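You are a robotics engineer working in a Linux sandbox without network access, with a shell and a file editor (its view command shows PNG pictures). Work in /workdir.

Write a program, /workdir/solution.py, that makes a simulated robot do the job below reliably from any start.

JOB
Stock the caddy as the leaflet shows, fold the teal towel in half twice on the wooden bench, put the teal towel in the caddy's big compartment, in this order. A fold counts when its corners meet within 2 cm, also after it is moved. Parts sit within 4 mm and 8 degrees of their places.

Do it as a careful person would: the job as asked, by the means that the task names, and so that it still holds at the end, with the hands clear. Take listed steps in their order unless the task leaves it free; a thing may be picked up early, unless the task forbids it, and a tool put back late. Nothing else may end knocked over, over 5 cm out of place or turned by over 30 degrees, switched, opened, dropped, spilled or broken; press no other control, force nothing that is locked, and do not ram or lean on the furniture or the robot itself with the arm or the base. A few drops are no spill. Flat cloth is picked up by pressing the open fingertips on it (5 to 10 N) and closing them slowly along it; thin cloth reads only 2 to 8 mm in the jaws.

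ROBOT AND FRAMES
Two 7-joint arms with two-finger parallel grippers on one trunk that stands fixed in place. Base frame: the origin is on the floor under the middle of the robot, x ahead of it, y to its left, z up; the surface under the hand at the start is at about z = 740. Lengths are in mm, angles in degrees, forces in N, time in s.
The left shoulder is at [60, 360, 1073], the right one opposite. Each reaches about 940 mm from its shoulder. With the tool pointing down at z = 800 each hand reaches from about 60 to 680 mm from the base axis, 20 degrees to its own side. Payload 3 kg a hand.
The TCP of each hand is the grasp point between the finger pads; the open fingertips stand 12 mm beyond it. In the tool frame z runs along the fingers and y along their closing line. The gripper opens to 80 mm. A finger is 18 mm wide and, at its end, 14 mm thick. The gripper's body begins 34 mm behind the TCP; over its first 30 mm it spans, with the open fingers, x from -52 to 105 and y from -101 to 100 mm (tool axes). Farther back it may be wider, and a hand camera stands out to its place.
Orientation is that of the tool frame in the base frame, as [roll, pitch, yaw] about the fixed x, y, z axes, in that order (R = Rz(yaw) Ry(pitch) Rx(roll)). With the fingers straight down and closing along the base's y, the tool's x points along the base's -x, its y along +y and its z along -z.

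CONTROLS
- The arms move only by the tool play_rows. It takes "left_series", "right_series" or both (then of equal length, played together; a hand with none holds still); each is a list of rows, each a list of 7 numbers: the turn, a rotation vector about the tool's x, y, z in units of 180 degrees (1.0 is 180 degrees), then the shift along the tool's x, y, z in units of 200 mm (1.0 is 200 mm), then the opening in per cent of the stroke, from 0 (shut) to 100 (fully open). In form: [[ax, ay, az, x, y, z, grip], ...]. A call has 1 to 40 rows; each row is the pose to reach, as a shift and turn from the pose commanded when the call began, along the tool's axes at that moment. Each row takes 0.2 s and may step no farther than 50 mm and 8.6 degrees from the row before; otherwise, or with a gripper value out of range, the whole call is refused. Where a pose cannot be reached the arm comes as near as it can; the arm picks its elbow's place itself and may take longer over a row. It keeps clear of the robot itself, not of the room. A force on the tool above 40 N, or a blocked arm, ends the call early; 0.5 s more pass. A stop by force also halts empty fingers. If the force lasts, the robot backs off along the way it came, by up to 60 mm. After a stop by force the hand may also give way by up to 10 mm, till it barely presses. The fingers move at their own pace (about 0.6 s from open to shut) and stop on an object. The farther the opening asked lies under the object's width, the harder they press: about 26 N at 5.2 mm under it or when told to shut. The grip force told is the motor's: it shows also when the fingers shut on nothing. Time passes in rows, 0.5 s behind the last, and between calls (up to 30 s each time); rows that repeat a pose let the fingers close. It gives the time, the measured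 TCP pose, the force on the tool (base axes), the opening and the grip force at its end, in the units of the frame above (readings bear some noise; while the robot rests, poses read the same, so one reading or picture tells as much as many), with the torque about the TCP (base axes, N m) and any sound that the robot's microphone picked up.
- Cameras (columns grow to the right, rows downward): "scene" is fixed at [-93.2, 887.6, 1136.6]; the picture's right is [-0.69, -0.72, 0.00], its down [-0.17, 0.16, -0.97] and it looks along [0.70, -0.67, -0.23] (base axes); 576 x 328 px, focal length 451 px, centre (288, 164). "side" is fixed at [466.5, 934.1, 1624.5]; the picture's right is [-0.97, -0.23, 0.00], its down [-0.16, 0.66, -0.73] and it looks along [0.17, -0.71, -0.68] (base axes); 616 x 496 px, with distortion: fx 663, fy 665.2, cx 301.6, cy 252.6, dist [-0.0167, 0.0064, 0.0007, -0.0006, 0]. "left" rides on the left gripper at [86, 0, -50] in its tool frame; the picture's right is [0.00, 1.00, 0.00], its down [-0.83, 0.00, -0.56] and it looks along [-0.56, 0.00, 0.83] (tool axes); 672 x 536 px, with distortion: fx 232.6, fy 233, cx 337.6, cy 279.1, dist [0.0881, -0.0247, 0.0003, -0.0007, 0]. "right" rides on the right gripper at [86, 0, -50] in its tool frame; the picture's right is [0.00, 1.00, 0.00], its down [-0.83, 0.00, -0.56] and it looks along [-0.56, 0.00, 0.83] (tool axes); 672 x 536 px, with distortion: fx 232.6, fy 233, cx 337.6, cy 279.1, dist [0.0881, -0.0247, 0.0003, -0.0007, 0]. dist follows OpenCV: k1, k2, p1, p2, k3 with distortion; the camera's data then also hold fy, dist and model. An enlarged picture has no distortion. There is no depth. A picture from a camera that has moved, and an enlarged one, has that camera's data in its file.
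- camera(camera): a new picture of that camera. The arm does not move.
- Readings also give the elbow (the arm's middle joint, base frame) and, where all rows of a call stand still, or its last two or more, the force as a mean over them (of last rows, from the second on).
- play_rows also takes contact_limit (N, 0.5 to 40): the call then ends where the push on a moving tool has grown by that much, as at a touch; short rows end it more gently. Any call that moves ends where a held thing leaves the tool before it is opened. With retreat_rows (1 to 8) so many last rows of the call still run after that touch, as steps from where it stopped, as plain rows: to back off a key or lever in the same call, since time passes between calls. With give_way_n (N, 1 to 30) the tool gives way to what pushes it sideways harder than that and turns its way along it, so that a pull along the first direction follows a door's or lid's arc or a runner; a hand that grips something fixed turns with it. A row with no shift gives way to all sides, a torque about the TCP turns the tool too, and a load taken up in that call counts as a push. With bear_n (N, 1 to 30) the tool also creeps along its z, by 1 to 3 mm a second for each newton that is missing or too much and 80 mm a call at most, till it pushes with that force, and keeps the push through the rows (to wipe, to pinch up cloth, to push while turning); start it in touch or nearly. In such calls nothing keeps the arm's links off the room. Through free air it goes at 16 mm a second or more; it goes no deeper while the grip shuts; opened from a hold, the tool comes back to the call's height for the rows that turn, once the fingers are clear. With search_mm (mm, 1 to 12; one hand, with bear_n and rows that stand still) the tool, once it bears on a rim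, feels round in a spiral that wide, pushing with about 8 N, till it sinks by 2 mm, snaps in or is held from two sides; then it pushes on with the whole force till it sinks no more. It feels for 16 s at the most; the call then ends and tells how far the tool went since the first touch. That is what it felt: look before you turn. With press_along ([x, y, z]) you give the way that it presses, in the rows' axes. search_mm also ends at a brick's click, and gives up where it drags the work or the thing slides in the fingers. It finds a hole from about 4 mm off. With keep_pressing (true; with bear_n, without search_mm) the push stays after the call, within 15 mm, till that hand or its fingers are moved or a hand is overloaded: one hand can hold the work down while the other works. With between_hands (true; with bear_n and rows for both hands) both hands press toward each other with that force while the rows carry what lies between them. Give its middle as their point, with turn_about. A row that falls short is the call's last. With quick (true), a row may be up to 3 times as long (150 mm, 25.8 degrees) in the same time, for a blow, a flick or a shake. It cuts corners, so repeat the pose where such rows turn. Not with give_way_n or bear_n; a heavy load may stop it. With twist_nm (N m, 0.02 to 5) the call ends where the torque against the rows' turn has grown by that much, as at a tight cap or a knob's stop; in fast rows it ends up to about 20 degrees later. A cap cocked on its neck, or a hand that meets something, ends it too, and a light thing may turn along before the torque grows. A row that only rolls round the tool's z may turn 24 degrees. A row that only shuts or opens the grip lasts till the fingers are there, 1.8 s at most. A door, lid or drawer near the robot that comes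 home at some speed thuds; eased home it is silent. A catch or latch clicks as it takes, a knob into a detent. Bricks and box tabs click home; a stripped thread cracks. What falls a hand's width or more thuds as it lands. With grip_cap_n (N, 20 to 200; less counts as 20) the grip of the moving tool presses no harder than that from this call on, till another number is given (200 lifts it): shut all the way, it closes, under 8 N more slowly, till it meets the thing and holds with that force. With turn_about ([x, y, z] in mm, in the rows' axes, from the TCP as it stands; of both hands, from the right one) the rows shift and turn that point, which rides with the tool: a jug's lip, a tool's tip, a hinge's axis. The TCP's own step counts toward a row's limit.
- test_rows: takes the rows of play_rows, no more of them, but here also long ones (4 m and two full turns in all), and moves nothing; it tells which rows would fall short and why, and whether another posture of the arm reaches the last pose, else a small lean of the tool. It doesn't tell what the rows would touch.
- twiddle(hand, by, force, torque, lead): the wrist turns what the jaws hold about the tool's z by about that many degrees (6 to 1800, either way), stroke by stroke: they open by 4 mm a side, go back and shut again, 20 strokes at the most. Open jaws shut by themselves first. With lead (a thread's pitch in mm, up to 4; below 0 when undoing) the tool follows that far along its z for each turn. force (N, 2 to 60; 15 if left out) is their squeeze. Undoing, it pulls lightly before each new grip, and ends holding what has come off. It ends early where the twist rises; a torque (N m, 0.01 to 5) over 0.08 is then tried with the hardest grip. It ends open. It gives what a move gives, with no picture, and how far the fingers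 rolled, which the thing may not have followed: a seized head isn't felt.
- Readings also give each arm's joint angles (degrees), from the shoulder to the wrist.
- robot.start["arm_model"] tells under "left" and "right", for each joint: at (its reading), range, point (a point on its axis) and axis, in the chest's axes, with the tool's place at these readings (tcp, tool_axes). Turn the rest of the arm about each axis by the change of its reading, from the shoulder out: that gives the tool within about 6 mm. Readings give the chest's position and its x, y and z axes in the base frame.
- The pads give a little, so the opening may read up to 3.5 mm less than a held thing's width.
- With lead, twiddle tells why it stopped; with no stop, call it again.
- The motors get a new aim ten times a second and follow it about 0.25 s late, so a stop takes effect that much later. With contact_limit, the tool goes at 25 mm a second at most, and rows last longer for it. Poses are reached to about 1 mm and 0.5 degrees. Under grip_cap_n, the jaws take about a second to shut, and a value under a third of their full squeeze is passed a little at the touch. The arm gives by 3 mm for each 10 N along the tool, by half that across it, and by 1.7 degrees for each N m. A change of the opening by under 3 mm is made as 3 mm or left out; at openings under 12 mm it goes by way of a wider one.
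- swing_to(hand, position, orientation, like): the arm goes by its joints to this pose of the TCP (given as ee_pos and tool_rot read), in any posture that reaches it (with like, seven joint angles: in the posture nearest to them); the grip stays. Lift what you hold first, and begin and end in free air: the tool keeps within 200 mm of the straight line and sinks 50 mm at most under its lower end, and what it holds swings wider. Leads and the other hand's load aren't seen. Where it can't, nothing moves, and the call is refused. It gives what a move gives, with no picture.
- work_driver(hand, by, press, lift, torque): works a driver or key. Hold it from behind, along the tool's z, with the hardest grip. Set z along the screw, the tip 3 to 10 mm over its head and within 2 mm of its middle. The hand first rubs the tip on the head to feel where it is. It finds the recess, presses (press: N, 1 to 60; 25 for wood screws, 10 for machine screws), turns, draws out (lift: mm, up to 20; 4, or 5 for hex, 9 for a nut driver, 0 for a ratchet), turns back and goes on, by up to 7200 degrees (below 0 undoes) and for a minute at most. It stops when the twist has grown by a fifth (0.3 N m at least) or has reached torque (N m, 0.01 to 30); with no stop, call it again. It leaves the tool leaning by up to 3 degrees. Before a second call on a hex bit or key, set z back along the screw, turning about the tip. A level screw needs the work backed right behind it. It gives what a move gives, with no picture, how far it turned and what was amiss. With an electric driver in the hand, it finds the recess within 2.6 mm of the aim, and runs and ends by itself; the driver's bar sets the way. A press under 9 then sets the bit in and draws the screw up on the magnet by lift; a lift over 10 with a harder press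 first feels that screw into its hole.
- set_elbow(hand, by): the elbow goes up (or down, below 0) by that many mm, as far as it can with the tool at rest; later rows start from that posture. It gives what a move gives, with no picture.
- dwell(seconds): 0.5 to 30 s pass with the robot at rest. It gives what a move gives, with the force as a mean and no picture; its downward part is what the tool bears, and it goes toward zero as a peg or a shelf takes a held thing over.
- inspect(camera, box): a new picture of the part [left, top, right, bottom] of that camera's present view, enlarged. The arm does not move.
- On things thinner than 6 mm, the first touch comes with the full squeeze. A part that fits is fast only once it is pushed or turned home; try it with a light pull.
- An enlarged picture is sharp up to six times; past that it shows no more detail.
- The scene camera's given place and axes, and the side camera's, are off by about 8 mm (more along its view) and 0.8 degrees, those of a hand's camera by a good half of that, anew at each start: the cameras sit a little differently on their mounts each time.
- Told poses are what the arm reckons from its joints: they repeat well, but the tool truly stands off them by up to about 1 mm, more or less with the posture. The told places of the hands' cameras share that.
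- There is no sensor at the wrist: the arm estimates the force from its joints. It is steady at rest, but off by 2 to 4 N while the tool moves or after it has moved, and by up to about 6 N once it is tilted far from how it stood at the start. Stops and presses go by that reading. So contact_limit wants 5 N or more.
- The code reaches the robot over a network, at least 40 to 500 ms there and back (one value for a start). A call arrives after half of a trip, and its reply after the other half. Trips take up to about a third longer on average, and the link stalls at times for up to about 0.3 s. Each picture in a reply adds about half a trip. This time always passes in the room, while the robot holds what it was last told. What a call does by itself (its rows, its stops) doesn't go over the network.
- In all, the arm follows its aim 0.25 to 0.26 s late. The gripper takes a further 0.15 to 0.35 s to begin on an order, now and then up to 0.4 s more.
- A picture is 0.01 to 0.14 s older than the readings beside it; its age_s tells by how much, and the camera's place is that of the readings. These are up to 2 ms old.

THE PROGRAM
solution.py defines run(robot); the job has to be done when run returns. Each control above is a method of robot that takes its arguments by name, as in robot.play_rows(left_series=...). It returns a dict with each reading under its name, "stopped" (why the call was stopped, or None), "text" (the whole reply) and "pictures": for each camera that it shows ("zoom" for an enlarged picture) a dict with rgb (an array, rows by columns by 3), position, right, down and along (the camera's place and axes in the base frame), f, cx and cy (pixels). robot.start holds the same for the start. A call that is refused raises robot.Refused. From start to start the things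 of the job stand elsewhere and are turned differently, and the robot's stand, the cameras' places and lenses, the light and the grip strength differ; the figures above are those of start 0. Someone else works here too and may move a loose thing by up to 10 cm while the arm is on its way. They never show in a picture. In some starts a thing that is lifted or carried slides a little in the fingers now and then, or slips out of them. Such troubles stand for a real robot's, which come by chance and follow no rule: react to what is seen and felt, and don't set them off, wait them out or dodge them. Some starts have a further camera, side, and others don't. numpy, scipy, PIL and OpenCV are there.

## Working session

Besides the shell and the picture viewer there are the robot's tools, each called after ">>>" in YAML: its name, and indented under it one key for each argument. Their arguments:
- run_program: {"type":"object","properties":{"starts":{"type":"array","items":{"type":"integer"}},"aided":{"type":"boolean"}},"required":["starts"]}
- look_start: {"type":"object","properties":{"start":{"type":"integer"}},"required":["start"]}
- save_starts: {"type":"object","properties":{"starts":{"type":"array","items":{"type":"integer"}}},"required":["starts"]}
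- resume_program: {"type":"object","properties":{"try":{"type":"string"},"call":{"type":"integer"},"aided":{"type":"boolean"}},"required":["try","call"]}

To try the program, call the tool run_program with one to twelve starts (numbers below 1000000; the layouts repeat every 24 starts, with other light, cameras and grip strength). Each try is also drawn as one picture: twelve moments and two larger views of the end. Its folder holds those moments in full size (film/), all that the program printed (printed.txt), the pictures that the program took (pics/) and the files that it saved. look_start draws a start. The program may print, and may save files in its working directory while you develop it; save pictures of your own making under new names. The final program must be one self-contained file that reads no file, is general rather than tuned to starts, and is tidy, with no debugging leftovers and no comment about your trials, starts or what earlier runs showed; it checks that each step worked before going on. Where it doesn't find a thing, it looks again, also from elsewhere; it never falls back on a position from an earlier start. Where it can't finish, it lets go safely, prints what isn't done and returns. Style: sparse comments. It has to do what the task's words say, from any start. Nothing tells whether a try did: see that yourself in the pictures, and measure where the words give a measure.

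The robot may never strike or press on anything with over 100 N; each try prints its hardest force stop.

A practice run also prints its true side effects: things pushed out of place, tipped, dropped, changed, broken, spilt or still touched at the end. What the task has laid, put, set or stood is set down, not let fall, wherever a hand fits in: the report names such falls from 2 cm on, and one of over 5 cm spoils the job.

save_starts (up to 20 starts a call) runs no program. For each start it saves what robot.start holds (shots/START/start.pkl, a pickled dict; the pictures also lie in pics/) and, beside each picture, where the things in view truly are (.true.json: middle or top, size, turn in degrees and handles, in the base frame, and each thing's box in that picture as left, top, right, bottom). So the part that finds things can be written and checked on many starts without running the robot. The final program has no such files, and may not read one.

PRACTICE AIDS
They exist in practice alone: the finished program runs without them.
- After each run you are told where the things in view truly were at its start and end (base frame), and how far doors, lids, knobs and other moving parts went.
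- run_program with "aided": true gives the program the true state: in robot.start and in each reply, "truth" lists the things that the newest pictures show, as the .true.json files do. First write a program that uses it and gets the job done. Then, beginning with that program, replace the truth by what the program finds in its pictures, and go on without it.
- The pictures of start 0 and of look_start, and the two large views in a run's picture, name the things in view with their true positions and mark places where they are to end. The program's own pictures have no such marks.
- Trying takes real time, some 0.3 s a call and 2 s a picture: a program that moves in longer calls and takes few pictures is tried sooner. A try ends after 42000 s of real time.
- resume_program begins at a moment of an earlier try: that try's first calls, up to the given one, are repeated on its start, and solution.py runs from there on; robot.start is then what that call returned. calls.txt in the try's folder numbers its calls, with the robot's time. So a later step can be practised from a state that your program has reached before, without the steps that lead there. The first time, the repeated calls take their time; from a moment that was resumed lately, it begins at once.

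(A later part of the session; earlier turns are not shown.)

```bash
cd /workdir && cat src/e_room.py src/f_stock.py
```

```text
# ---------------------------------------------------------------- room for the hand

# middle and half size of the boxes that make up the hand, in the tool's axes
HAND_BOXES = np.array([(0, 0, -73, 25, 101, 37), (-40, 0, -66, 12, 18, 19), (91, 0, -66, 18, 18, 18),
                       (50, 0, -85, 30, 8, 16), (0, 0, -200, 44, 44, 90), (0, 65, -130, 35, 30, 20)], float)
FINGER_BOXES = np.array([(0, 7, 3, 9, 7, 9), (0, 10, -12, 10, 8, 6), (0, 14, -27, 12, 9, 9)], float)
CUBE = np.array([(x, y, z) for x in (-1, 1) for y in (-1, 1) for z in (-1, 1)])
FINGERTIP, AMPLE = 12.0, 14.0


def finger_boxes(opening):
    finger = FINGER_BOXES + (0, opening / 2, 0, 0, 0, 0)
    return np.vstack([finger, finger * (1, -1, 1, 1, 1, 1)])


def clearance(hand, p, R, joint, opening, cloud):
    """How near the hand, and the forearm that ends at `joint`, come to these points or to the bench."""
    boxes = np.vstack([HAND_BOXES, finger_boxes(opening)])
    beyond = np.abs(((cloud - p) @ R)[:, None] - boxes[:, :3]) - boxes[:, 3:]
    hand_gap = (np.linalg.norm(np.maximum(beyond, 0), axis=2) + np.minimum(beyond.max(2), 0)).min()
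    bench_gap = (p[2] + HAND_BOXES[:, :3] @ R[2] - HAND_BOXES[:, 3:] @ np.abs(R[2])).min() - FLOOR_Z - 3
    arm = unit(SHOULDER[hand] - joint)
    nearest = joint + np.outer(np.clip((cloud - joint) @ arm, 0, 400), arm)
    return min(hand_gap, bench_gap, np.linalg.norm(cloud - nearest, axis=1).min() - 65, joint[2] - 65 - FLOOR_Z)


def backing(R):
    """A hand that comes from the side backs off before it rises."""
    return -32 * R[:, 2] * (R[2, 2] > -0.55)


def merit(hand, p, R, opening, cloud):
    """The lesser of room and ease, up to what is ample; below 0 where the pose won't do."""
    ease, joint = posture(hand, p, R)
    if ease < -3:
        return -99.0
    shifts = [share * backing(R) for share in (0, 0.5, 1)] if backing(R).any() else [0]
    return min(ease, AMPLE - 2, *[clearance(hand, p + s, R, joint + s, opening, cloud) for s in shifts]) + ease / 7


def poses_at(hand, part, tilt, cloud, grip, raised, least):
    """The hand's poses, tilted so much from a part's axis, that hold it as `grip` tells (in the tool's axes).

    They come with their merits, the best first, and are raised where the fingertips need the room."""
    point, opening = part.point(part.kind.held_at), part.kind.opening
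    near = cloud[np.linalg.norm(cloud - point, axis=1) < np.where(cloud[:, 2] > 800, 450, 240)]
    near = near if len(near) else cloud
    if part.upright:
        frame = about("z", bearing(hand, point))
    else:
        frame = about("z", heading(part.axis)) @ about("y", np.degrees(np.arccos(part.axis[2])))
    floor, rated = np.clip(part.lowest(), BENCH_Z, FLOOR_Z) + 1, []
    for spin in range(0, 360, 9):
        R = frame @ tool(spin, tilt)
        p = point - R @ grip.point(part.kind.held_at)
        lift = max(raised, floor - p[2] + np.abs(R[2]) @ (9, opening / 2 + 12, FINGERTIP))
        p = p + lift * UP
        if R[2, 2] < -0.35 and abs(R[2, 1]) < 0.4 and lift < 10.5 and slack(hand, p, R) > -15:
            score = merit(hand, p, R, opening, near)
            twist = (yaw_and_tilt(hand, p, R)[0] - bearing(hand, p) + (45 if hand == LEFT else -45)) / 100
            if score > least:
                rated.append((score - twist ** 4 * (1 if R[2, 2] < -0.9 else 0.3) - 25 * abs(R[2, 1]) * (not part.upright), To(p, R)))
    return sorted(rated, key=lambda r: -r[0])


class Room:
    """What is known to stand on the bench."""

    def __init__(self, corner, caddy):
        self.corner, self.caddy, self.parts = corner, caddy, {}
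        self.leaflet = np.array([at(caddy.xy + (205 + 0.58 * z, y), BENCH_Z + z)
                                 for z in range(0, 270, 24) for y in range(-216, 217, 24)])
        self.plan = Plan(corner + 5, (caddy.xy[0] + 260, corner[1] + 1235), 3.0)
        self.stocked = []

    def seated(self, colour):
        return Part(colour, at(self.caddy.socket(colour), FLOOR_Z))

    def is_seated(self, part):
        return part.upright and dist(part.foot, self.seated(part.colour).foot) < 6

    def cloud(self, without=None):
        sockets = [arc(self.caddy.socket(c), SOCKETS[c][4])[::3] for c in SOCKETS]
        parts = [self.seated(c) if c in self.stocked else self.parts[c] for c in {*self.parts, *self.stocked} - {without}]
        return np.vstack([self.leaflet, *self.caddy.walls(), *sockets, *[part.cloud() for part in parts]])


# ---------------------------------------------------------------- stocking

LEAFLET_STEPS = (("red", "yellow", "green"), ("blue", "orange"), ("purple", "pink"))
OVER_ALL_Z = 912.0
OTHER = {LEFT: RIGHT, RIGHT: LEFT}


def tilts_for(part, goal):
    if not goal.upright:
        return 62, 90, -90, 110, -110
    if part.kind is BRUSH:
        return (62,)
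    return (0, 15, -15, 30, -30, 42, -42, 52, -52) + (62, -62) * (not part.upright)


def tilt_of(grip):
    return np.degrees(np.arctan2(-grip.axis[0], -grip.axis[2]))


def in_tool(colour, tilt):
    """A part as it lies in the jaws, where this tilt of the hand stands it upright."""
    axis = tool(0, tilt)[2]
    return Part(colour, -KINDS[colour].held_at * axis, axis)


def placings(hand, room, grip, goal):
    """Poses from which to let go of a part (`grip`, in the tool's axes) at its goal, the best first."""
    cloud, tilt, found = room.cloud(goal.colour), tilt_of(grip), []
    for early in (0, 5, 10):
        poses = poses_at(hand, goal, tilt, cloud, grip, early, -2)
        found += [(score - early / 4 - abs(tilt) / 40, pose) for score, pose in poses]
        if poses and poses[0][0] > AMPLE - 4:
            break
    return sorted(found, key=lambda f: -f[0])


def graspings(hand, room, part, tilt):
    return poses_at(hand, part, tilt, room.cloud(part.colour), in_tool(part.colour, tilt), 3.5 * (part.kind is BRUSH), -5)


def stocking_order(caddy):
    """The leaflet's steps; within a step, the farthest socket first."""
    return [c for step in LEAFLET_STEPS for c in sorted(step, key=lambda c: -dist(caddy.socket(c), SHOULDER[LEFT]))]


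def outlook(room, caddy):
    """The merit of the hardest placing if the caddy stood there."""
    trial, worst = Room(room.corner, room.caddy), AMPLE
    trial.caddy, trial.parts, trial.stocked = caddy, room.parts, list(room.stocked)
    for colour in (c for c in stocking_order(caddy) if c not in room.stocked):
        best, goal = -9.0, trial.seated(colour)
        hands = (LEFT,) if KINDS[colour] is BRUSH else (LEFT, RIGHT)
        for hand, tilt in [(h, t) for h in hands for t in tilts_for(room.parts[colour], goal)]:
            if best < min(worst, 6):
                best = max([best] + [score for score, _ in placings(hand, trial, in_tool(colour, tilt), goal)[:1]])
        worst = min(worst, best)
        trial.stocked.append(colour)
    return worst


def leeway(pose):
    return [To(pose.p - 8 * UP), To(pose.p + backing(pose.R)), To(pose.p + 60 * UP)]


def transfer(hands, room, hand, part, goal, failed=(), to_beat=-99):
    """The merit and the grasp of the best way to a goal that the arm can go, or None."""
    options = []
    for tilt in tilts_for(part, goal):
        grasps = graspings(hand, room, part, tilt)
        places = placings(hand, room, in_tool(part.colour, tilt), goal) if grasps else []
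        doubt = 5 * sum(h == hand and abs(tilt - t) < 8 for h, t in failed)
        options += [(min(g + 2, p, 10) + (g + p) / 20 - abs(tilt) / 15 - doubt, min(g + 2, p) - doubt, grasp, place)
                    for g, grasp in grasps[:6:2] for p, place in places[:14] if min(g + 2, p) - doubt > to_beat]
    if options:
        make_way(hands, hand)
    height, refused = OVER_ALL_Z + part.kind.held_at, []
    for _, score, grasp, place in sorted(options, key=lambda o: -o[0]):
        if len(refused) > 25:
            break
        if grasp in refused or place in refused:
            continue
        there = route(hand, hands.now(hand), grasp, height)
        if not hands.can(hand, there):
            refused.append(grasp)
        elif not hands.can(hand, there + route(hand, grasp, place, height) + leeway(place)):
            refused.append(place)
        else:
            note("transfer", hand, part.colour, score, "refused", len(refused), "grasp", grasp.p, yaw_and_tilt(hand, grasp.p, grasp.R), grasp.R[2, 1] * 57, "place", place.p, yaw_and_tilt(hand, place.p, place.R))
            return score, grasp
    return None


def make_way(hands, hand):
    other = OTHER[hand]
    if dist(hands.p(other), PARKED[other].p) > 30:
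        hands.travel(other, PARKED[other], 1020)


def find_caddy(hands, hand, near):
    for far, turn, tilt in ((330, 0, -15), (400, 30, 0), (400, -30, 0)):
        hands.travel(hand, viewpoint(hand, at(near, WALL_Z), far, turn, tilt, 1020), 1020)
        view = hands.look(hand)
        caddy = spot_caddy(view)
        if caddy is not None:
            caddy, clarity = caddy.fitted(view)
            if clarity > 1.5:
                return caddy
    raise Failed("the caddy is not to be seen")


def find_parts(hands, room, wanted):
    """Looks over the bench till these parts are found, and notes all loose ones on the way."""
    make_way(hands, LEFT)
    missing = set(wanted)
    for offset, turn in (((70, 310), 0), ((90, 420), -30), ((40, 250), 40), ((0, 20), 0), ((-90, 170), -40), ((0, -230), 0)):
        hands.travel(LEFT, viewpoint(LEFT, at(room.caddy.xy + offset, 760), 350, turn, -15, 1000), 1000)
        hands.set_grip(LEFT, OPEN)
        view = hands.look(LEFT)
        for colour in set(KINDS) - set(room.stocked):
            score, part = spot_part(view, colour, room.caddy, room.plan)
            if score > (2.25 if colour in missing else 2.6):
                room.parts[colour] = part
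                missing.discard(colour)
        if not missing:
            return
    raise Failed("not found: " + ", ".join(f"the {c} {KINDS[c].name}" for c in missing))


def look_round(hands, place):
    """Views of a place from four sides."""
    hand = min(SHOULDER, key=lambda h: dist(SHOULDER[h][:2], place) - 60 * (h == LEFT))
    make_way(hands, hand)
    views = []
    for turn, tilt in ((60, -10), (0, -15), (-60, -10), (-180, -25)):
        pose = viewpoint(hand, at(place, 760), 300, turn * (1 if hand == LEFT else -1), tilt, 975)
        if posture(hand, pose.p, pose.R)[0] > 0:
            hands.travel(hand, To(pose.p, pose.R, OPEN), 975)
            views.append(hands.look(hand))
    return views


def search(hands, room, colour, near):
    """Finds a part however it lies: near a place, else in its socket or elsewhere on the bench."""
    areas = ((0, 0), (60, 300), (-130, 150), (-60, -250), (40, 540))
    for place in [near[:2]] + [room.caddy.xy + offset for offset in areas]:
        for _ in range(2):
            place = np.minimum(place, (900, 700))
            score, part = locate(look_round(hands, place), colour, room.caddy, place)
            note("located", colour, "from", place, "at", part.foot, part.axis * 10, score * 10)
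            if score > 2.25 and dist(part.point(50)[:2], place) < 110:
                return part
            if score < 2.05:
                break
            place = part.point(50)[:2]
    raise Failed(f"the {colour} {KINDS[colour].name} is not to be found")


def pick(hands, hand, part, grasp):
    """Closes the fingers on a part; returns it as held, or None."""
    kind = part.kind
    hands.travel(hand, To(grasp.p + 80 * UP, grasp.R, kind.opening), OVER_ALL_Z + kind.held_at)
    view = hands.look(hand)
    seen, clarity = part.settled(view, 2.0)
    note("before grasp", seen.foot, seen.foot - part.foot, "clarity", clarity * 10, "like", seen.likeness(view) * 10)
    if clarity < 1.35 or seen.likeness(view) < (0.25 if clarity > 1.7 else 0.4):
        return None
    p = grasp.p + seen.point(kind.held_at) - part.point(kind.held_at)
    R = grasp.R if part.upright else about("z", heading(seen.axis) - heading(part.axis)) @ grasp.R
    up = unit(UP - R[:, 1] * R[2, 1])
    hands.go(hand, To(p + 32 * up, R), step=25)
    centring = [To(p + 6 * up), *[To(grip=kind.width + 1)] * 3] * (kind is BRUSH)
    hands.go(hand, *centring, To(p), step=10, contact_limit=8)
    if hands.p(hand)[2] < p[2] + 7 and abs(hands.set_grip(hand, 0) - kind.width + 1) < 4:
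        note("holds", hands.width(hand), hands.p(hand) - p)
        return Held(seen, hands.look(hand), hands.now(hand), hands.width(hand))
    note("MISSED", hands.width(hand), hands.p(hand) - p)
    let_go(hands, hand, kind)
    return None


def let_go(hands, hand, kind):
    hands.set_grip(hand, kind.opening)
    now = hands.now(hand)
    hands.go(hand, To(now.p + backing(now.R) * (now.R[2, 0] < 0)), step=12)
    hands.go(hand, To(hands.p(hand) + 70 * UP), step=20)


def holding(hands, hand, kind):
    return hands.width(hand) > min(kind.width, 16) - 5


def hover(hands, room, hand, part, goal, height, shunned=()):
    """Brings the held part to a height over its goal; returns how early it is to be let go, or None."""
    now = hands.now(hand)
    near = dist(part.foot[:2], goal.foot[:2]) < 45 and part.axis @ goal.axis > 0.85 and part.foot[2] > goal.foot[2] + height - 12
    options = [(score - near * turn_between(now.R, pose.R) / 9, pose)
               for score, pose in placings(hand, room, part.carried(now, TOOL), goal)
               if all(turn_between(pose.R, R) > 12 for R in shunned)]
    for _, place in sorted(options, key=lambda o: -o[0])[:12]:
        lowered = part.carried(now, place).foot[2] - goal.foot[2]
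        end = To(place.p + (height - lowered) * UP, place.R)
        short = near and turn_between(now.R, place.R) < 25
        path = [end] if short else route(hand, now, end, OVER_ALL_Z + part.kind.held_at)
        if hands.can(hand, path + leeway(place)):
            note("hover", yaw_and_tilt(hand, place.p, place.R), "early", lowered, "merit", _)
            return None if hands.go(hand, *path, step=15 if short else 36) else lowered
    return None


def lower(hands, hand, part, mouth, depth):
    """Lowers the held part's foot through a mouth; returns how deep it got and whether it met anything."""
    p = hands.p(hand) + mouth - part.foot
    hands.go(hand, To(p + 10 * UP), step=10)
    met = hands.go(hand, To(p - depth * UP), step=5, contact_limit=7)
    note("sunk", p[2] - hands.p(hand)[2], "of", depth, hands.read[hand + "_ft_force"], hands.read[hand + "_joint angles"])
    return p[2] - hands.p(hand)[2], met


def put_in(hands, room, hand, held):
    """Lowers the held part into its socket; tells whether it is in."""
    colour, kind = held.part.colour, held.part.kind
    depth = SOCKETS[colour][2] - FLOOR_Z
    part, early, shunned, nudges = held.part.carried(TOOL, hands.now(hand)), None, [], [0, 0, 3, -3]
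    for _ in range(8):
        if early is None:
            early = hover(hands, room, hand, part, room.seated(colour), depth + 28, shunned)
        if early is None or not nudges or not holding(hands, hand, kind):
            return False
        view, now = hands.look(hand), hands.now(hand)
        part = held.follow(view)
        caddy = room.caddy.fitted(view)[0]
        mouth, sure = caddy.aim(view, colour, room.stocked)
        note("caddy", caddy.xy - room.caddy.xy, caddy.yaw - room.caddy.yaw, "aim", mouth - caddy.socket(colour), sure * 10, "miss", mouth - part.foot)
        if sure < 1.6:
            room.caddy, early = find_caddy(hands, hand, room.caddy.xy), None
            part = part.carried(now, hands.now(hand))
            continue
        room.caddy = caddy
        if part.axis[2] < np.cos(np.radians(3)):
            early = hover(hands, room, hand, part, room.seated(colour), depth + 28, shunned)
            part = part.carried(now, hands.now(hand))
            if early is None:
                return False
        mouth = at(mouth + nudges.pop(0) * np.cross(hands.R(hand)[:, 1], UP), FLOOR_Z + depth)
        sunk, met = lower(hands, hand, part, mouth, depth - early - 1)
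        if sunk > max(depth - 19, 5.5) and holding(hands, hand, kind):
            part = held.follow(hands.look(hand), sunk)
            note("verify", part.point(sunk) - mouth)
            if dist(part.point(sunk)[:2], mouth[:2]) < 9:
                return True
        now = hands.now(hand)
        part = held.part.carried(TOOL, now)
        hands.go(hand, To(now.p + (sunk + 28) * UP), step=10)
        if not met and sunk < depth - early - 4:
            shunned.append(now.R)
            part, early = part.carried(now, hands.now(hand)), None
    return False


def put_down(hands, room, hand, held, goal):
    """Stands or lays the held part on a level place; tells whether it got there."""
    part = held.part.carried(TOOL, hands.now(hand))
    for height in (45, 35):
        if hover(hands, room, hand, part, goal, height) is None or not holding(hands, hand, part.kind):
            return False
        now = hands.now(hand)
        part = held.follow(hands.look(hand))
        if part.axis @ goal.axis > np.cos(np.radians(4)):
            break
    lower(hands, hand, part.carried(now, hands.now(hand)), goal.foot, 4)
    return True


def in_place(hands, hand, room, colour):
    """Whether a part is seen to stand in its socket, from one of several sides."""
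    for turn, tilt in ((0, -15), (60, -10), (-60, -10)):
        hands.travel(hand, viewpoint(hand, room.caddy.socket(colour), 270, turn, tilt), OVER_ALL_Z + 60)
        view = hands.look(hand)
        room.caddy = room.caddy.fitted(view)[0]
        seated = room.seated(colour)
        seen, clarity = seated.settled(view, 1.0)
        note("in place?", colour, seen.foot - seated.foot, clarity * 10, seen.likeness(view) * 10)
        if seen.likeness(view) > 0.25 and dist(seen.foot, seated.foot) < (9 if seen.kind is BRUSH else 4):
            return True
    return False


def stops_for(room, part):
    """Ways for a part to wait in the big compartment till it is taken anew: standing, or else lying."""
    spots = [room.caddy.point(u, v, FLOOR_Z) for u in (-80, -35, 10) for v in (-75, -28, 15)]
    if part.kind is not BRUSH:
        yield Part(part.colour, min(spots, key=lambda p: max(dist(p, shoulder) for shoulder in SHOULDER.values())))
    if not part.upright:
        middle = at(room.caddy.compartment(), FLOOR_Z + max(radius for _, radius in part.kind.profile))
        for angle in (0, 45, -45, 90, -90, 180, 135, -135):
            axis = at(toward(angle), 0)
            yield Part(part.colour, middle - part.kind.sides[-1][2] / 2 * axis, axis)


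def choose_move(hands, room, part, failed):
    """Which hand takes the part where: (hand, grasp, a stop on the way or None for the socket), or None."""
    goal, best, to_beat = room.seated(part.colour), None, -9
    for hand in SHOULDER:
        direct = transfer(hands, room, hand, part, goal, failed, to_beat)
        if direct is not None:
            best, to_beat = (hand, direct[1], None), direct[0] + 2
        if to_beat >= (4 if part.upright else 0):
            return best
    for stop, hand in product(stops_for(room, part), SHOULDER):
        relay = transfer(hands, room, hand, part, stop, failed, to_beat)
        if relay is not None and any(transfer(hands, room, h, stop, goal, (), max(to_beat, 0)) for h in (OTHER[hand], hand)):
            return hand, relay[1], stop
    return best


def put_back(hands, hand, kind, grasp):
    if not hands.go(hand, *route(hand, hands.now(hand), To(grasp.p + 25 * UP, grasp.R), OVER_ALL_Z + kind.held_at), step=30):
        hands.go(hand, To(grasp.p + 4 * UP * (kind is BRUSH)), step=5, contact_limit=6)
        let_go(hands, hand, kind)
    elif holding(hands, hand, kind):
        raise Failed(f"the {kind.name} can't be put back")


def carry(hands, room, part, hand, grasp, stop):
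    """Takes a part to a stop or to its socket; tells whether it got there."""
    make_way(hands, hand)
    held = pick(hands, hand, part, grasp)
    if held is None:
        return False
    grasp = hands.now(hand)
    if put_in(hands, room, hand, held) if stop is None else put_down(hands, room, hand, held, stop):
        let_go(hands, hand, part.kind)
        return stop is not None or in_place(hands, hand, room, part.colour)
    if holding(hands, hand, part.kind):
        put_back(hands, hand, part.kind, grasp)
    return False


def seat(hands, room, colour):
    """Moves a part till it stands in its socket; after a mishap it is sought afresh."""
    failed = []
    for _ in range(8):
        part, planned = room.parts[colour], room.caddy
        hand, grasp, stop = choose_move(hands, room, part, failed) or (None, None, None)
        if hand is not None and carry(hands, room, part, hand, grasp, stop):
            if stop is None or stop.upright:
                room.parts[colour] = stop or room.seated(colour)
            else:
                room.parts[colour] = search(hands, room, colour, stop.point(50))
        else:
            near = part.foot if hand is None else hands.p(hand)
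            make_way(hands, LEFT)
            room.caddy = find_caddy(hands, LEFT, room.caddy.xy)
            find_parts(hands, room, [])
            room.parts[colour] = search(hands, room, colour, near)
            if dist(planned.xy, room.caddy.xy) > 25:
                draw_caddy_near(hands, room)
            if hand is not None and dist(room.parts[colour].foot, part.foot) < 15:
                failed.append((hand, tilt_of(part.carried(grasp, TOOL))))
        if room.is_seated(room.parts[colour]):
            room.stocked.append(colour)
            return note("STOCKED", colour)
    raise Failed(f"the {colour} {KINDS[colour].name} is not in its socket")


def draw_caddy_near(hands, room):
    """Pulls the caddy a little toward the robot by its wall, where its far sockets are out of reach."""
    caddy = room.caddy
    outlooks = {pull: outlook(room, Caddy(caddy.xy - (pull, 0), caddy.yaw)) for pull in (0, 20, 36)}
    pull = min(p for p, score in outlooks.items() if score > min(max(outlooks.values()) - 1, 3))
    note("outlooks", list(outlooks.values()), "pull", pull)
    if not pull:
        return
    holds = [(caddy.point(-143.7, v, 766), 90) for v in (-80, -28, 25)] + [(caddy.point(u, -133.6, 766), 0) for u in (-90, -35, 20)]
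    holds += [(caddy.point(73.6, -28, 766), 90)]
    poses = [To(p, tool(caddy.yaw + way + flip, tilt), 18) for p, way in holds for flip in (0, 180) for tilt in (0, 15, -15, -30, -42)]
    cloud = room.cloud()
    for pose in sorted(poses, key=lambda w: -merit(LEFT, w.p, w.R, 18, cloud) - 2 * -w.R[2, 2])[:8]:
        end = To(pose.p - (pull, 0, 0))
        if merit(LEFT, pose.p, pose.R, 18, cloud) > 0 and hands.can(LEFT, route(LEFT, hands.now(LEFT), pose, CLEAR_Z) + [end]):
            hands.travel(LEFT, To(pose.p + 60 * UP, pose.R, 18))
            seen, clarity = caddy.fitted(hands.look(LEFT))
            if clarity > 1.5 and dist(seen.xy, caddy.xy) < 4 and not hands.go(LEFT, pose, step=10, contact_limit=8):
                hands.set_grip(LEFT, 0)
                hands.go(LEFT, end, To(), step=6)
                hands.set_grip(LEFT, 18)
            hands.go(LEFT, To(hands.p(LEFT) + 60 * UP), step=15)
            break
    room.caddy = find_caddy(hands, LEFT, caddy.xy)


def stock_caddy(hands, room):
    find_parts(hands, room, KINDS)
    draw_caddy_near(hands, room)
    for colour in stocking_order(room.caddy):
        seat(hands, room, colour)


def get_bearings(hands):
    """Finds the bench and the caddy, and trues both hand cameras on the caddy's sockets."""
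    hands.move({RIGHT: [To((560, -380, 1080), tool(0, -10), OPEN)], LEFT: [To((600, 170, 1090), tool(0), OPEN)]})
    bench_view = hands.look(RIGHT)
    caddy = spot_caddy(hands.look(LEFT)) or find_caddy(hands, LEFT, (740, 50))
    for hand in (RIGHT, LEFT):
        make_way(hands, hand)
        for _ in range(3):
            views = []
            for turn, tilt, far in ((-55, -10, 280), (0, -15, 260), (55, -10, 280), (0, 15, 400)):
                hands.travel(hand, viewpoint(hand, caddy.point(15, 25, WALL_Z), far, turn, tilt))
                views.append(hands.look(hand))
            hands.mount[hand], seen, miss = find_mount(views, caddy)
            note("mount", hands.mount[hand], miss * 100)
            if miss < 0.6:
                caddy = seen
                break
            hands.mount[hand] = np.zeros(6)
            caddy = find_caddy(hands, hand, caddy.xy)
        else:
            raise Failed("the caddy's sockets are not clearly seen")
    bench_view.remount(hands.mount[RIGHT])
    return Room(bench_corner(bench_view), caddy)
```

```bash
cd /workdir && cat src/c_outline.py; sed -n 1,260p src/d_find.py
```

```text
# ---------------------------------------------------------------- the towel's outline

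SIDE, SPREAD = 291.5, 295.0


def resample(line, step=2.0):
    closed = np.vstack([line, line[:1]])
    closed = ndimage.gaussian_filter1d(closed[:-1].astype(float), 1.5, axis=0, mode="wrap")
    closed = np.vstack([closed, closed[:1]])
    s = np.r_[0, np.cumsum(np.linalg.norm(np.diff(closed, axis=0), axis=1))]
    t = np.arange(0, s[-1], step)
    return np.column_stack([np.interp(t, s, closed[:, 0]), np.interp(t, s, closed[:, 1])])


def fit_line(points):
    middle = points.mean(0)
    way = np.linalg.svd(points - middle, full_matrices=False)[2][0]
    way = way if way @ (points[-1] - points[0]) > 0 else -way
    return middle, way, float(np.abs((points - middle) @ leftward(way)).max())


def crossing(p, u, q, v):
    return p + u * ((q - p) @ leftward(v)) / (u @ leftward(v))


class Outline:
    """The towel's outline on the bench, counterclockwise, a point every 2 mm."""

    def __init__(self, line):
        self.points = resample(line)
        self.area = float(cv2.contourArea(self.points.astype(np.float32)))
        m = cv2.moments(self.points.astype(np.float32))
        self.middle = np.array([m["m10"], m["m01"]]) / max(m["m00"], 1e-6)

    def run(self, index, start, end):
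        """The points from `start` to `end` mm along the outline, counted from a point."""
        steps = np.arange(start // 2, end // 2, 1 if end > start else -1).astype(int)
        return self.points[(index + steps) % len(self.points)]

    def depth(self, p):
        return cv2.pointPolygonTest(self.points.astype(np.float32), (float(p[0]), float(p[1])), True)

    def straight(self, index, side):
        """How far an edge runs on from a corner without a kink."""
        length = 40
        while length < 320:
            if fit_line(self.run(index, side * 6, side * (length + 10)))[2] > 3 + 0.035 * length:
                break
            if fit_line(self.run(index, side * (length - 30), side * (length + 10)))[2] > 3.5:
                break
            length += 6
        return length

    def corners(self):
        """Sharp corners between straight edges, the likeliest true corner first."""
        p = self.points
        ahead, behind = np.roll(p, -9, 0) - p, p - np.roll(p, 9, 0)
        bend = np.degrees(np.arctan2(behind[:, 0] * ahead[:, 1] - behind[:, 1] * ahead[:, 0], (ahead * behind).sum(1)))
        found = []
        for i in np.flatnonzero((bend > 50) & (bend == ndimage.maximum_filter1d(bend, 17, mode="wrap"))):
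            (pa, ua, ra), (pb, ub, rb) = fit_line(self.run(i, 6, 36)), fit_line(self.run(i, -6, -36))
            angle = np.degrees(np.arccos(np.clip(ua @ ub, -1, 1)))
            if not 35 < angle < 135:
                continue
            tip = crossing(pa, ua, pb, ub)
            edges = {side: self.straight(i, side) for side in (1, -1)}
            doubt = abs(angle - 85) / 15 + dist(tip, p[i]) / 3 + (ra + rb) / 2
            score = (min(max(edges.values()), 120) + min(min(edges.values()), 120)) / 50 - doubt
            found.append(dict(index=i, tip=tip, inward=unit(ua + ub), angle=angle, edges=edges, score=score))
        return sorted(found, key=lambda c: -c["score"])

    def corner_near(self, xy, within=25):
        tips = [c["tip"] for c in self.corners() if dist(c["tip"], xy) < within]
        return min(tips, key=lambda tip: dist(tip, xy), default=None)


class Square:
    """The spread towel's shape, laid on as much of an outline as it fits."""

    def __init__(self, outline, bench):
        points = outline.points[(outline.points > bench + 6).all(1)]

        def gaps(x):
            return np.abs((points - x[:2]) @ about("z", x[2])[:2, :2]).max(1) - SPREAD / 2

        def guesses(angle):
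            axes = about("z", angle)[:2, :2]
            middles = np.array([(points @ axes).min(0) + SPREAD / 2, (points @ axes).max(0) - SPREAD / 2])
            return [np.r_[axes @ (u, v), angle] for u in middles[:, 0] for v in middles[:, 1]]

        def support(x):
            gap = gaps(x)
            return np.exp(-(gap / 4) ** 2).sum() - (gap > 8).sum()

        x = max((x for angle in range(-45, 45) for x in guesses(angle)), key=support)
        x = least_squares(gaps, x, loss="cauchy", f_scale=2).x
        self.middle, self.yaw = x[:2], x[2]
        grid = np.mgrid[-1:1:29j, -1:1:29j].reshape(2, -1).T * (SPREAD / 2 - 5) @ about("z", self.yaw)[:2, :2].T + self.middle
        grid = grid[(grid > bench + 6).all(1)]
        self.bare = grid[[outline.depth(p) < 0 for p in grid]]
        self.filled = 1 - len(self.bare) / max(len(grid), 1)

    def toward(self, angle, far):
        return self.middle + far * toward(self.yaw + angle)


class Box:
    """The rectangle round a folded towel; its size counts along the axes nearest to x and y."""

    def __init__(self, outline):
        self.yaw = wrap(4 * cv2.minAreaRect(outline.points.astype(np.float32))[2]) / 4
        axes = about("z", self.yaw)[:2, :2]
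        low, high = np.percentile(outline.points @ axes, (3, 97), axis=0)
        self.middle, self.size = axes @ (low + high) / 2, high - low
        self.filled = outline.area / self.size.prod()

    def point(self, ahead, left):
        return self.middle + about("z", self.yaw)[:2, :2] @ (self.size * (ahead, left) / 2)

    def folds(self):
        """How many neat folds give this shape; 0 for any other shape."""
        if self.filled < 0.88 or not 136 < self.size[0] < 168:
            return 0
        return 1 if 278 < self.size[1] < 312 else 2 if 136 < self.size[1] < 170 else 0


def towel_outline(view, plan):
    mask = plan.draw(view, tealness(view.rgb), BENCH_Z + 2) > 0.4
    line = plan.outline(cv2.morphologyEx(mask.astype(np.uint8), cv2.MORPH_OPEN, np.ones((3, 3), np.uint8)))
    if line is None or cv2.contourArea(line.astype(np.float32)) < 4000:
        return None
    outline = Outline(line)
    inner = ndimage.binary_erosion(ndimage.binary_closing(mask, iterations=4), iterations=7).astype(np.float32)
    light = np.log(plan.draw(view, view.rgb[..., :2].sum(2, np.float32), BENCH_Z + 2) + 10) * inner
    fine, broad = (cv2.GaussianBlur(light, (0, 0), r) / (cv2.GaussianBlur(inner, (0, 0), r) + 1e-6) for r in (3, 11))
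    outline.creases = plan.xy[::10, ::10][((np.abs(fine - broad) > 0.04) & (inner > 0))[::10, ::10]]
    return outline


# ---------------------------------------------------------------- fitting shapes to pictures

# hue from, hue to, saturation from, saturation to
COLOURS = dict(red=(-10, 9, 125, 255), orange=(14, 33, 130, 255), yellow=(41, 66, 105, 255),
               green=(110, 150, 70, 255), blue=(200, 240, 70, 255), purple=(258, 302, 42, 160),
               pink=(-65, 6, 20, 118))
TONES = dict(red=(1, 0, 0), orange=(1, 0.3, 0), yellow=(1, 1, 0), green=(0, 1, 0), blue=(-0.2, 0.3, 1),
             purple=(0.7, 0.3, 1), pink=(1, 0.7, 0.8))


def showing(view, colour):
    hue, saturation, value = cv2.split(cv2.cvtColor(cv2.GaussianBlur(view.rgb, (0, 0), 0.7), cv2.COLOR_RGB2HSV_FULL))
    first, last, pale, deep = COLOURS[colour]
    fits = (hue * (360 / 256) - first) % 360 <= last - first
    glare = (colour == "pink") & (value > 247) & (saturation < 28)
    return np.maximum(fits & (saturation >= pale) & (saturation <= deep) & (value > 45), 0.5 * glare).astype(np.float32)


def arc(middle, radius, a=(1, 0, 0), b=(0, 1, 0), half=180.0):
    t = np.radians(np.linspace(-half, half, 6 + int(radius * half / 80)))
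    return middle + radius * (np.outer(np.cos(t), a) + np.outer(np.sin(t), b))


def stroke(a, b, step):
    return np.linspace(a, b, 2 + int(dist(a, b) / step))


def shift(way, step, count):
    return np.r_[np.multiply(way, step), 0, 0, 0], count


def swivel(axis, step, count):
    return np.r_[0, 0, 0, np.multiply(axis, step)], count


def marks(edges):
    """An edge is a line and the change of colour toward its left, or None where any change will do."""
    points = np.vstack([line for line, _ in edges])
    ahead = np.vstack([np.gradient(line, axis=0) for line, _ in edges])
    tones = np.vstack([np.tile(np.zeros(3) if tone is None else unit(tone), (len(line), 1)) for line, tone in edges])
    return points, ahead, tones, np.ones(len(points))


class Sight:
    """The marks of some edges that a view shows."""

    def __init__(self, view, edges):
        seen = view.shows(edges[0])
        self.view, (self.points, ahead, self.tones, self.weights) = view, [column[seen] for column in edges]
        along = view.project(self.points + 0.1 * ahead) - view.project(self.points)
        self.along = (along / np.maximum(np.linalg.norm(along, axis=1, keepdims=True), 1e-9)).astype(np.float32)

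    def scores(self, pivot, tries, blur):
        turns = Rotation.from_rotvec(tries[:, 3:], degrees=True).as_matrix()
        q = self.view.project((self.points - pivot) @ turns.transpose(0, 2, 1) + (pivot + tries[:, :3])[:, None])
        du, dv = (cv2.remap(s, q.astype(np.float32), None, cv2.INTER_LINEAR) for s in self.view.slopes(blur))
        change = du * self.along[:, 1:] - dv * self.along[:, :1]
        size = np.where(self.tones.any(1), (change * self.tones.astype(np.float32)).sum(2), np.linalg.norm(change, axis=2))
        return np.sqrt(np.maximum(size, 0)) @ self.weights

    def clarity(self, pivot, best):
        astray = [np.r_[self.view.axes[:, :2] @ toward(angle) * 7, 0, 0, 0] for angle in range(0, 360, 30)]
        fit, *others = self.scores(pivot, best + np.array([np.zeros(6), *astray]), 0.6)
        return float(fit / max(np.median(others), 1e-6))


def seek(sights, pivot, moves, possible=None):
    """Tries so many steps of each move either way and lays the sights' marks on their pictures' edges.

    Returns the pivot's new place, the turn about it, and how clearly the edges stand out there."""
    sights = [sight for sight in sights if len(sight.points) >= 12]
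    if not sights:
        return pivot, np.eye(3), 0.0
    steps, counts = np.array([m[0] for m in moves]), [m[1] for m in moves]
    pixels_per_step = np.linalg.norm(steps[0, :3]) * sights[0].view.f[0] / dist(pivot, sights[0].view.eye)
    best = np.zeros(6)
    for scale in (1, 0.45, 0.2, 0.08):
        grid = np.stack(np.meshgrid(*[np.arange(-n, n + 1) for n in counts]), -1).reshape(-1, len(moves))
        tries = best + scale * grid @ steps
        tries = tries if possible is None else tries[possible(tries)]
        scores = sum(sight.scores(pivot, tries, max(0.6, 0.4 * scale * pixels_per_step)) for sight in sights)
        best, counts = tries[scores.argmax()], [2] * len(moves)
    clarity = float(np.mean([sight.clarity(pivot, best) for sight in sights]))
    return pivot + best[:3], Rotation.from_rotvec(best[3:], degrees=True).as_matrix(), clarity


# ---------------------------------------------------------------- the bench

def bench_corner(view, rough=None):
    """The near right corner of the bench top, or None."""
    if rough is None:
        red, _, blue = cv2.split(cv2.GaussianBlur(view.rgb.astype(np.float32), (0, 0), 1.5))
        wood = ((red > 80) & (red - blue > 0.08 * (red + blue))).astype(np.float32)
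        plan = Plan((300, -900), (900, -100), 3.0)
        line = plan.outline(plan.draw(view, wood, BENCH_Z) > 0.5)
        if line is None or cv2.contourArea(line.astype(np.float32)) < 30000:
            return None
        rough = np.percentile(line, 5, axis=0)
    corner = at(rough, BENCH_Z)
    edges = [(stroke(corner + (0, 5, 0), corner + (0, 330, 0), 5)[::-1], (1, 0.7, 0.3)),
             (stroke(corner + (5, 0, 0), corner + (330, 0, 0), 5), (1, 0.7, 0.3))]
    corner, _, clarity = seek([Sight(view, marks(edges))], corner, [shift((1, 0, 0), 2, 8), shift((0, 1, 0), 2, 8)])
    return corner[:2] if clarity > 1.5 else None


# ---------------------------------------------------------------- the caddy

# along the caddy, across it, height of the top, inner and outer radius
SOCKETS = dict(red=(-45, 107, 785, 7.1, 11.5), yellow=(0, 107, 785, 7.1, 11.5), green=(45, 107, 785, 7.1, 11.5),
               blue=(-108, 107, 785, 19, 23), orange=(108, 107, 785, 19, 23),
               purple=(108, 20, 762, 22, 26), pink=(108, -76, 762, 22, 26))
WALLS = [((-143.7, -133.6), (143.7, -133.6)), ((143.7, -133.6), (143.7, 133.6)), ((143.7, 133.6), (-143.7, 133.6)),
         ((-143.7, 133.6), (-143.7, -133.6)), ((-143.7, 77.8), (143.7, 77.8)), ((73.6, -133.6), (73.6, 77.8))]
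FLOOR_Z, WALL_Z, FUNNEL = 744.0, 774.0, 2.0


class Caddy:
    def __init__(self, xy, yaw):
        self.xy, self.yaw = np.array(xy[:2], float), float(yaw)

    def point(self, along, across, z):
        return at(self.xy + along * toward(self.yaw) + across * toward(self.yaw + 90), z)

    def socket(self, colour):
        return self.point(*SOCKETS[colour][:3])

    def compartment(self):
        return self.point(-35, -28, FLOOR_Z)[:2]

    def mouth(self, colour):
        inner, outer = SOCKETS[colour][3:]
        return [(arc(self.socket(colour) - FUNNEL * UP, inner)[::-1], TONES[colour]),
                (arc(self.socket(colour), outer), TONES[colour])]

    def walls(self, aside=0.0):
        return [stroke(*[self.point(*(end + aside * leftward(unit(np.subtract(b, a)))), WALL_Z) for end in (a, b)], 11)
                for a, b in WALLS]

    def fitted(self, view, step=1.5, count=4):
        edges = [edge for colour in SOCKETS for edge in self.mouth(colour)]
        edges += [(line, (-1, -1, -1)) for line in self.walls(1.25)]
        edges += [(line, None if i < 4 else (1, 1, 1)) for i, line in enumerate(self.walls(-1.25))]
        moves = [shift((1, 0, 0), step, count), shift((0, 1, 0), step, count), swivel(UP, step / 2.2, count)]
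        middle, turn, clarity = seek([Sight(view, marks(edges))], self.point(0, 0, WALL_Z), moves)
        return Caddy(middle, self.yaw + heading(turn[:, 0])), clarity

    def aim(self, view, colour, taken):
        """A socket's mouth as a near view shows it, from its own rim and those of its free neighbours."""
        near = [c for c in SOCKETS if c not in taken and dist(self.socket(c), self.socket(colour)) < 100]
        edges = [edge for c in near + [colour] for edge in self.mouth(c)]
        moves = [shift(way, 0.8, 3) for way in np.eye(3)] + [swivel(UP, 0.4, 2)]
        middle, _, clarity = seek([Sight(view, marks(edges))], self.socket(colour), moves)
        return middle, clarity


def spot_caddy(view):
    """Where the sockets' colours make the caddy's pattern, or None."""
    plan = Plan((350, -550), (1200, 700), 3.0)
    signs = {}
    for colour, (_, _, z, _, radius) in SOCKETS.items():
        share = cv2.GaussianBlur(plan.draw(view, showing(view, colour), z - 4), (0, 0), radius / 4)
        signs[colour] = np.sqrt(np.maximum(share, 0))
    best = 0, None
    for yaw in range(0, 360, 3):
        offsets = {c: np.round(Caddy((0, 0), yaw).socket(c)[:2] / plan.pitch).astype(int) for c in SOCKETS}
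        votes = sum(np.roll(signs[c], -offsets[c], (0, 1)) for c in SOCKETS)
        peak = np.unravel_index(votes.argmax(), votes.shape)
        if votes[peak] > best[0]:
            best = votes[peak], Caddy(plan.xy[peak], yaw)
    note("caddy votes", best[0])
    return best[1].fitted(view, 2.5, 6)[0] if best[0] > 3 else None


def socket_marks(view, caddy, step):
    rough = caddy.fitted(view, step, 5)[0]
    moves = [shift((1, 0, 0), step / 2, 5), shift((0, 1, 0), step / 2, 5)]
    fits = {c: seek([Sight(view, marks(rough.mouth(c)))], rough.socket(c), moves) for c in SOCKETS if view.shows(rough.socket(c), 25)}
    return [(view, colour, view.project(middle)) for colour, (middle, _, clarity) in fits.items() if clarity > 1.5]


def find_mount(views, caddy):
    """The camera's mounting error that makes all views agree on the sockets, and their usual miss in pixels."""
    usual = np.array([5, 5, 5, 0.5, 0.5, 0.5])

    def misses(x):
        for view in views:
            view.remount(x[:6] * usual)
        guess = Caddy(x[6:8], x[8])
        return np.concatenate([view.project(guess.socket(colour)) - uv for view, colour, uv in found] + [0.2 * x[:6]])

    x = np.r_[np.zeros(6), caddy.xy, caddy.yaw]
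    for step in (2.5, 1.0):
        found = [mark for view in views for mark in socket_marks(view, Caddy(x[6:8], x[8]), step)]
        if len(found) < 4 * len(views):
            return np.zeros(6), caddy, np.inf
        for scale in (3.0, 0.4):
            x = least_squares(misses, x, loss="cauchy", f_scale=scale).x
        miss = float(np.percentile(np.abs(misses(x)), 85))
    note("marks", len(found))
    return x[:6] * usual, Caddy(x[6:8], x[8]), miss


# ---------------------------------------------------------------- brushes, bottles and jars

@dataclass
class Kind:
    """A round part; heights count along its axis from the end that goes into the socket."""
    name: str
    profile: list   # height, radius
    sides: list     # radius, from, to
    rims: list      # radius, height, facing up (1) or down (-1), brighter above (1) or below (-1)
    painted: list   # radius, from, to
    bands: list     # radius, from, to, shade
    held_at: float
    width: float
    opening: float


OWN, WHITE, BLACK = range(3)
BRUSH = Kind("brush", [(0, 4.7), (2, 6.25), (102, 6.25), (103, 7.5), (108, 8.3)],
             [(6.25, 4, 101), (8.3, 107, 121), (10.5, 135, 148), (5, 154, 154)],
             [(4.7, 0, -1, 0), (6.25, 102, 0, -1), (8.5, 121, 0, 1)], [(6.25, 4, 98)],
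             [(8, 106, 118, BLACK)], 79, 12.5, 24)
BOTTLE = Kind("bottle", [(0, 16), (2, 17.8), (83, 17.8), (94, 11), (106, 11), (107, 7.5), (122, 7.5)],
              [(17.8, 2, 83), (11, 95, 106), (7.5, 107, 122)],
              [(17.8, 0, -1, 0), (17.8, 80, 0, 0), (11, 93, 0, 0), (11, 106, 1, 0), (7.5, 122, 1, 0)],
              [(17.8, 34, 44), (16, 85, 88)], [(17.8, 5, 30, OWN), (11, 97, 104, WHITE), (7.5, 110, 119, WHITE)], 102, 22, 38)
JAR = Kind("jar", [(0, 19.5), (2, 20.7), (36, 20.7), (37, 22), (48, 22)],
           [(20.7, 2, 35), (22, 37, 48)], [(20.7, 0, -1, 0), (22, 36, 0, 0), (22, 48, 1, 0)],
           [(22, 38, 46)], [(20.7, 17, 32, WHITE)], 43, 44, 56)
KINDS = dict(red=BRUSH, yellow=BRUSH, green=BRUSH, blue=BOTTLE, orange=BOTTLE, purple=JAR, pink=JAR)


class Part:
    def __init__(self, colour, foot, axis=UP):
        self.colour, self.kind = colour, KINDS[colour]
        self.foot, self.axis = np.array(foot, float), unit(axis)
        self.upright = self.axis[2] > 0.99

    def point(self, height):
        return self.foot + height * self.axis

    def lowest(self):
        heights, radii = np.array(self.kind.profile).T
        return float((self.foot[2] + heights * self.axis[2] - radii * np.hypot(*self.axis[:2])).min())

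    def lines(self, eye):
        off = eye - self.foot
        level = off @ self.axis
        a = unit(off - level * self.axis)
        b = np.cross(self.axis, a)
        half = lambda radius: np.arccos(min(radius / max(off @ a, 1e-6), 1))
        lines = [arc(self.point(h), r, a, b, 180 if facing * (level - h) > 0 else np.degrees(half(r)) + 1)
                 for r, h, facing, _ in self.kind.rims]
        for r, low, high in self.kind.sides:
            if high > low and off @ a > 1.3 * r:
                for side in (1, -1):
                    out = r * (a * np.cos(half(r)) + side * b * np.sin(half(r)))
```

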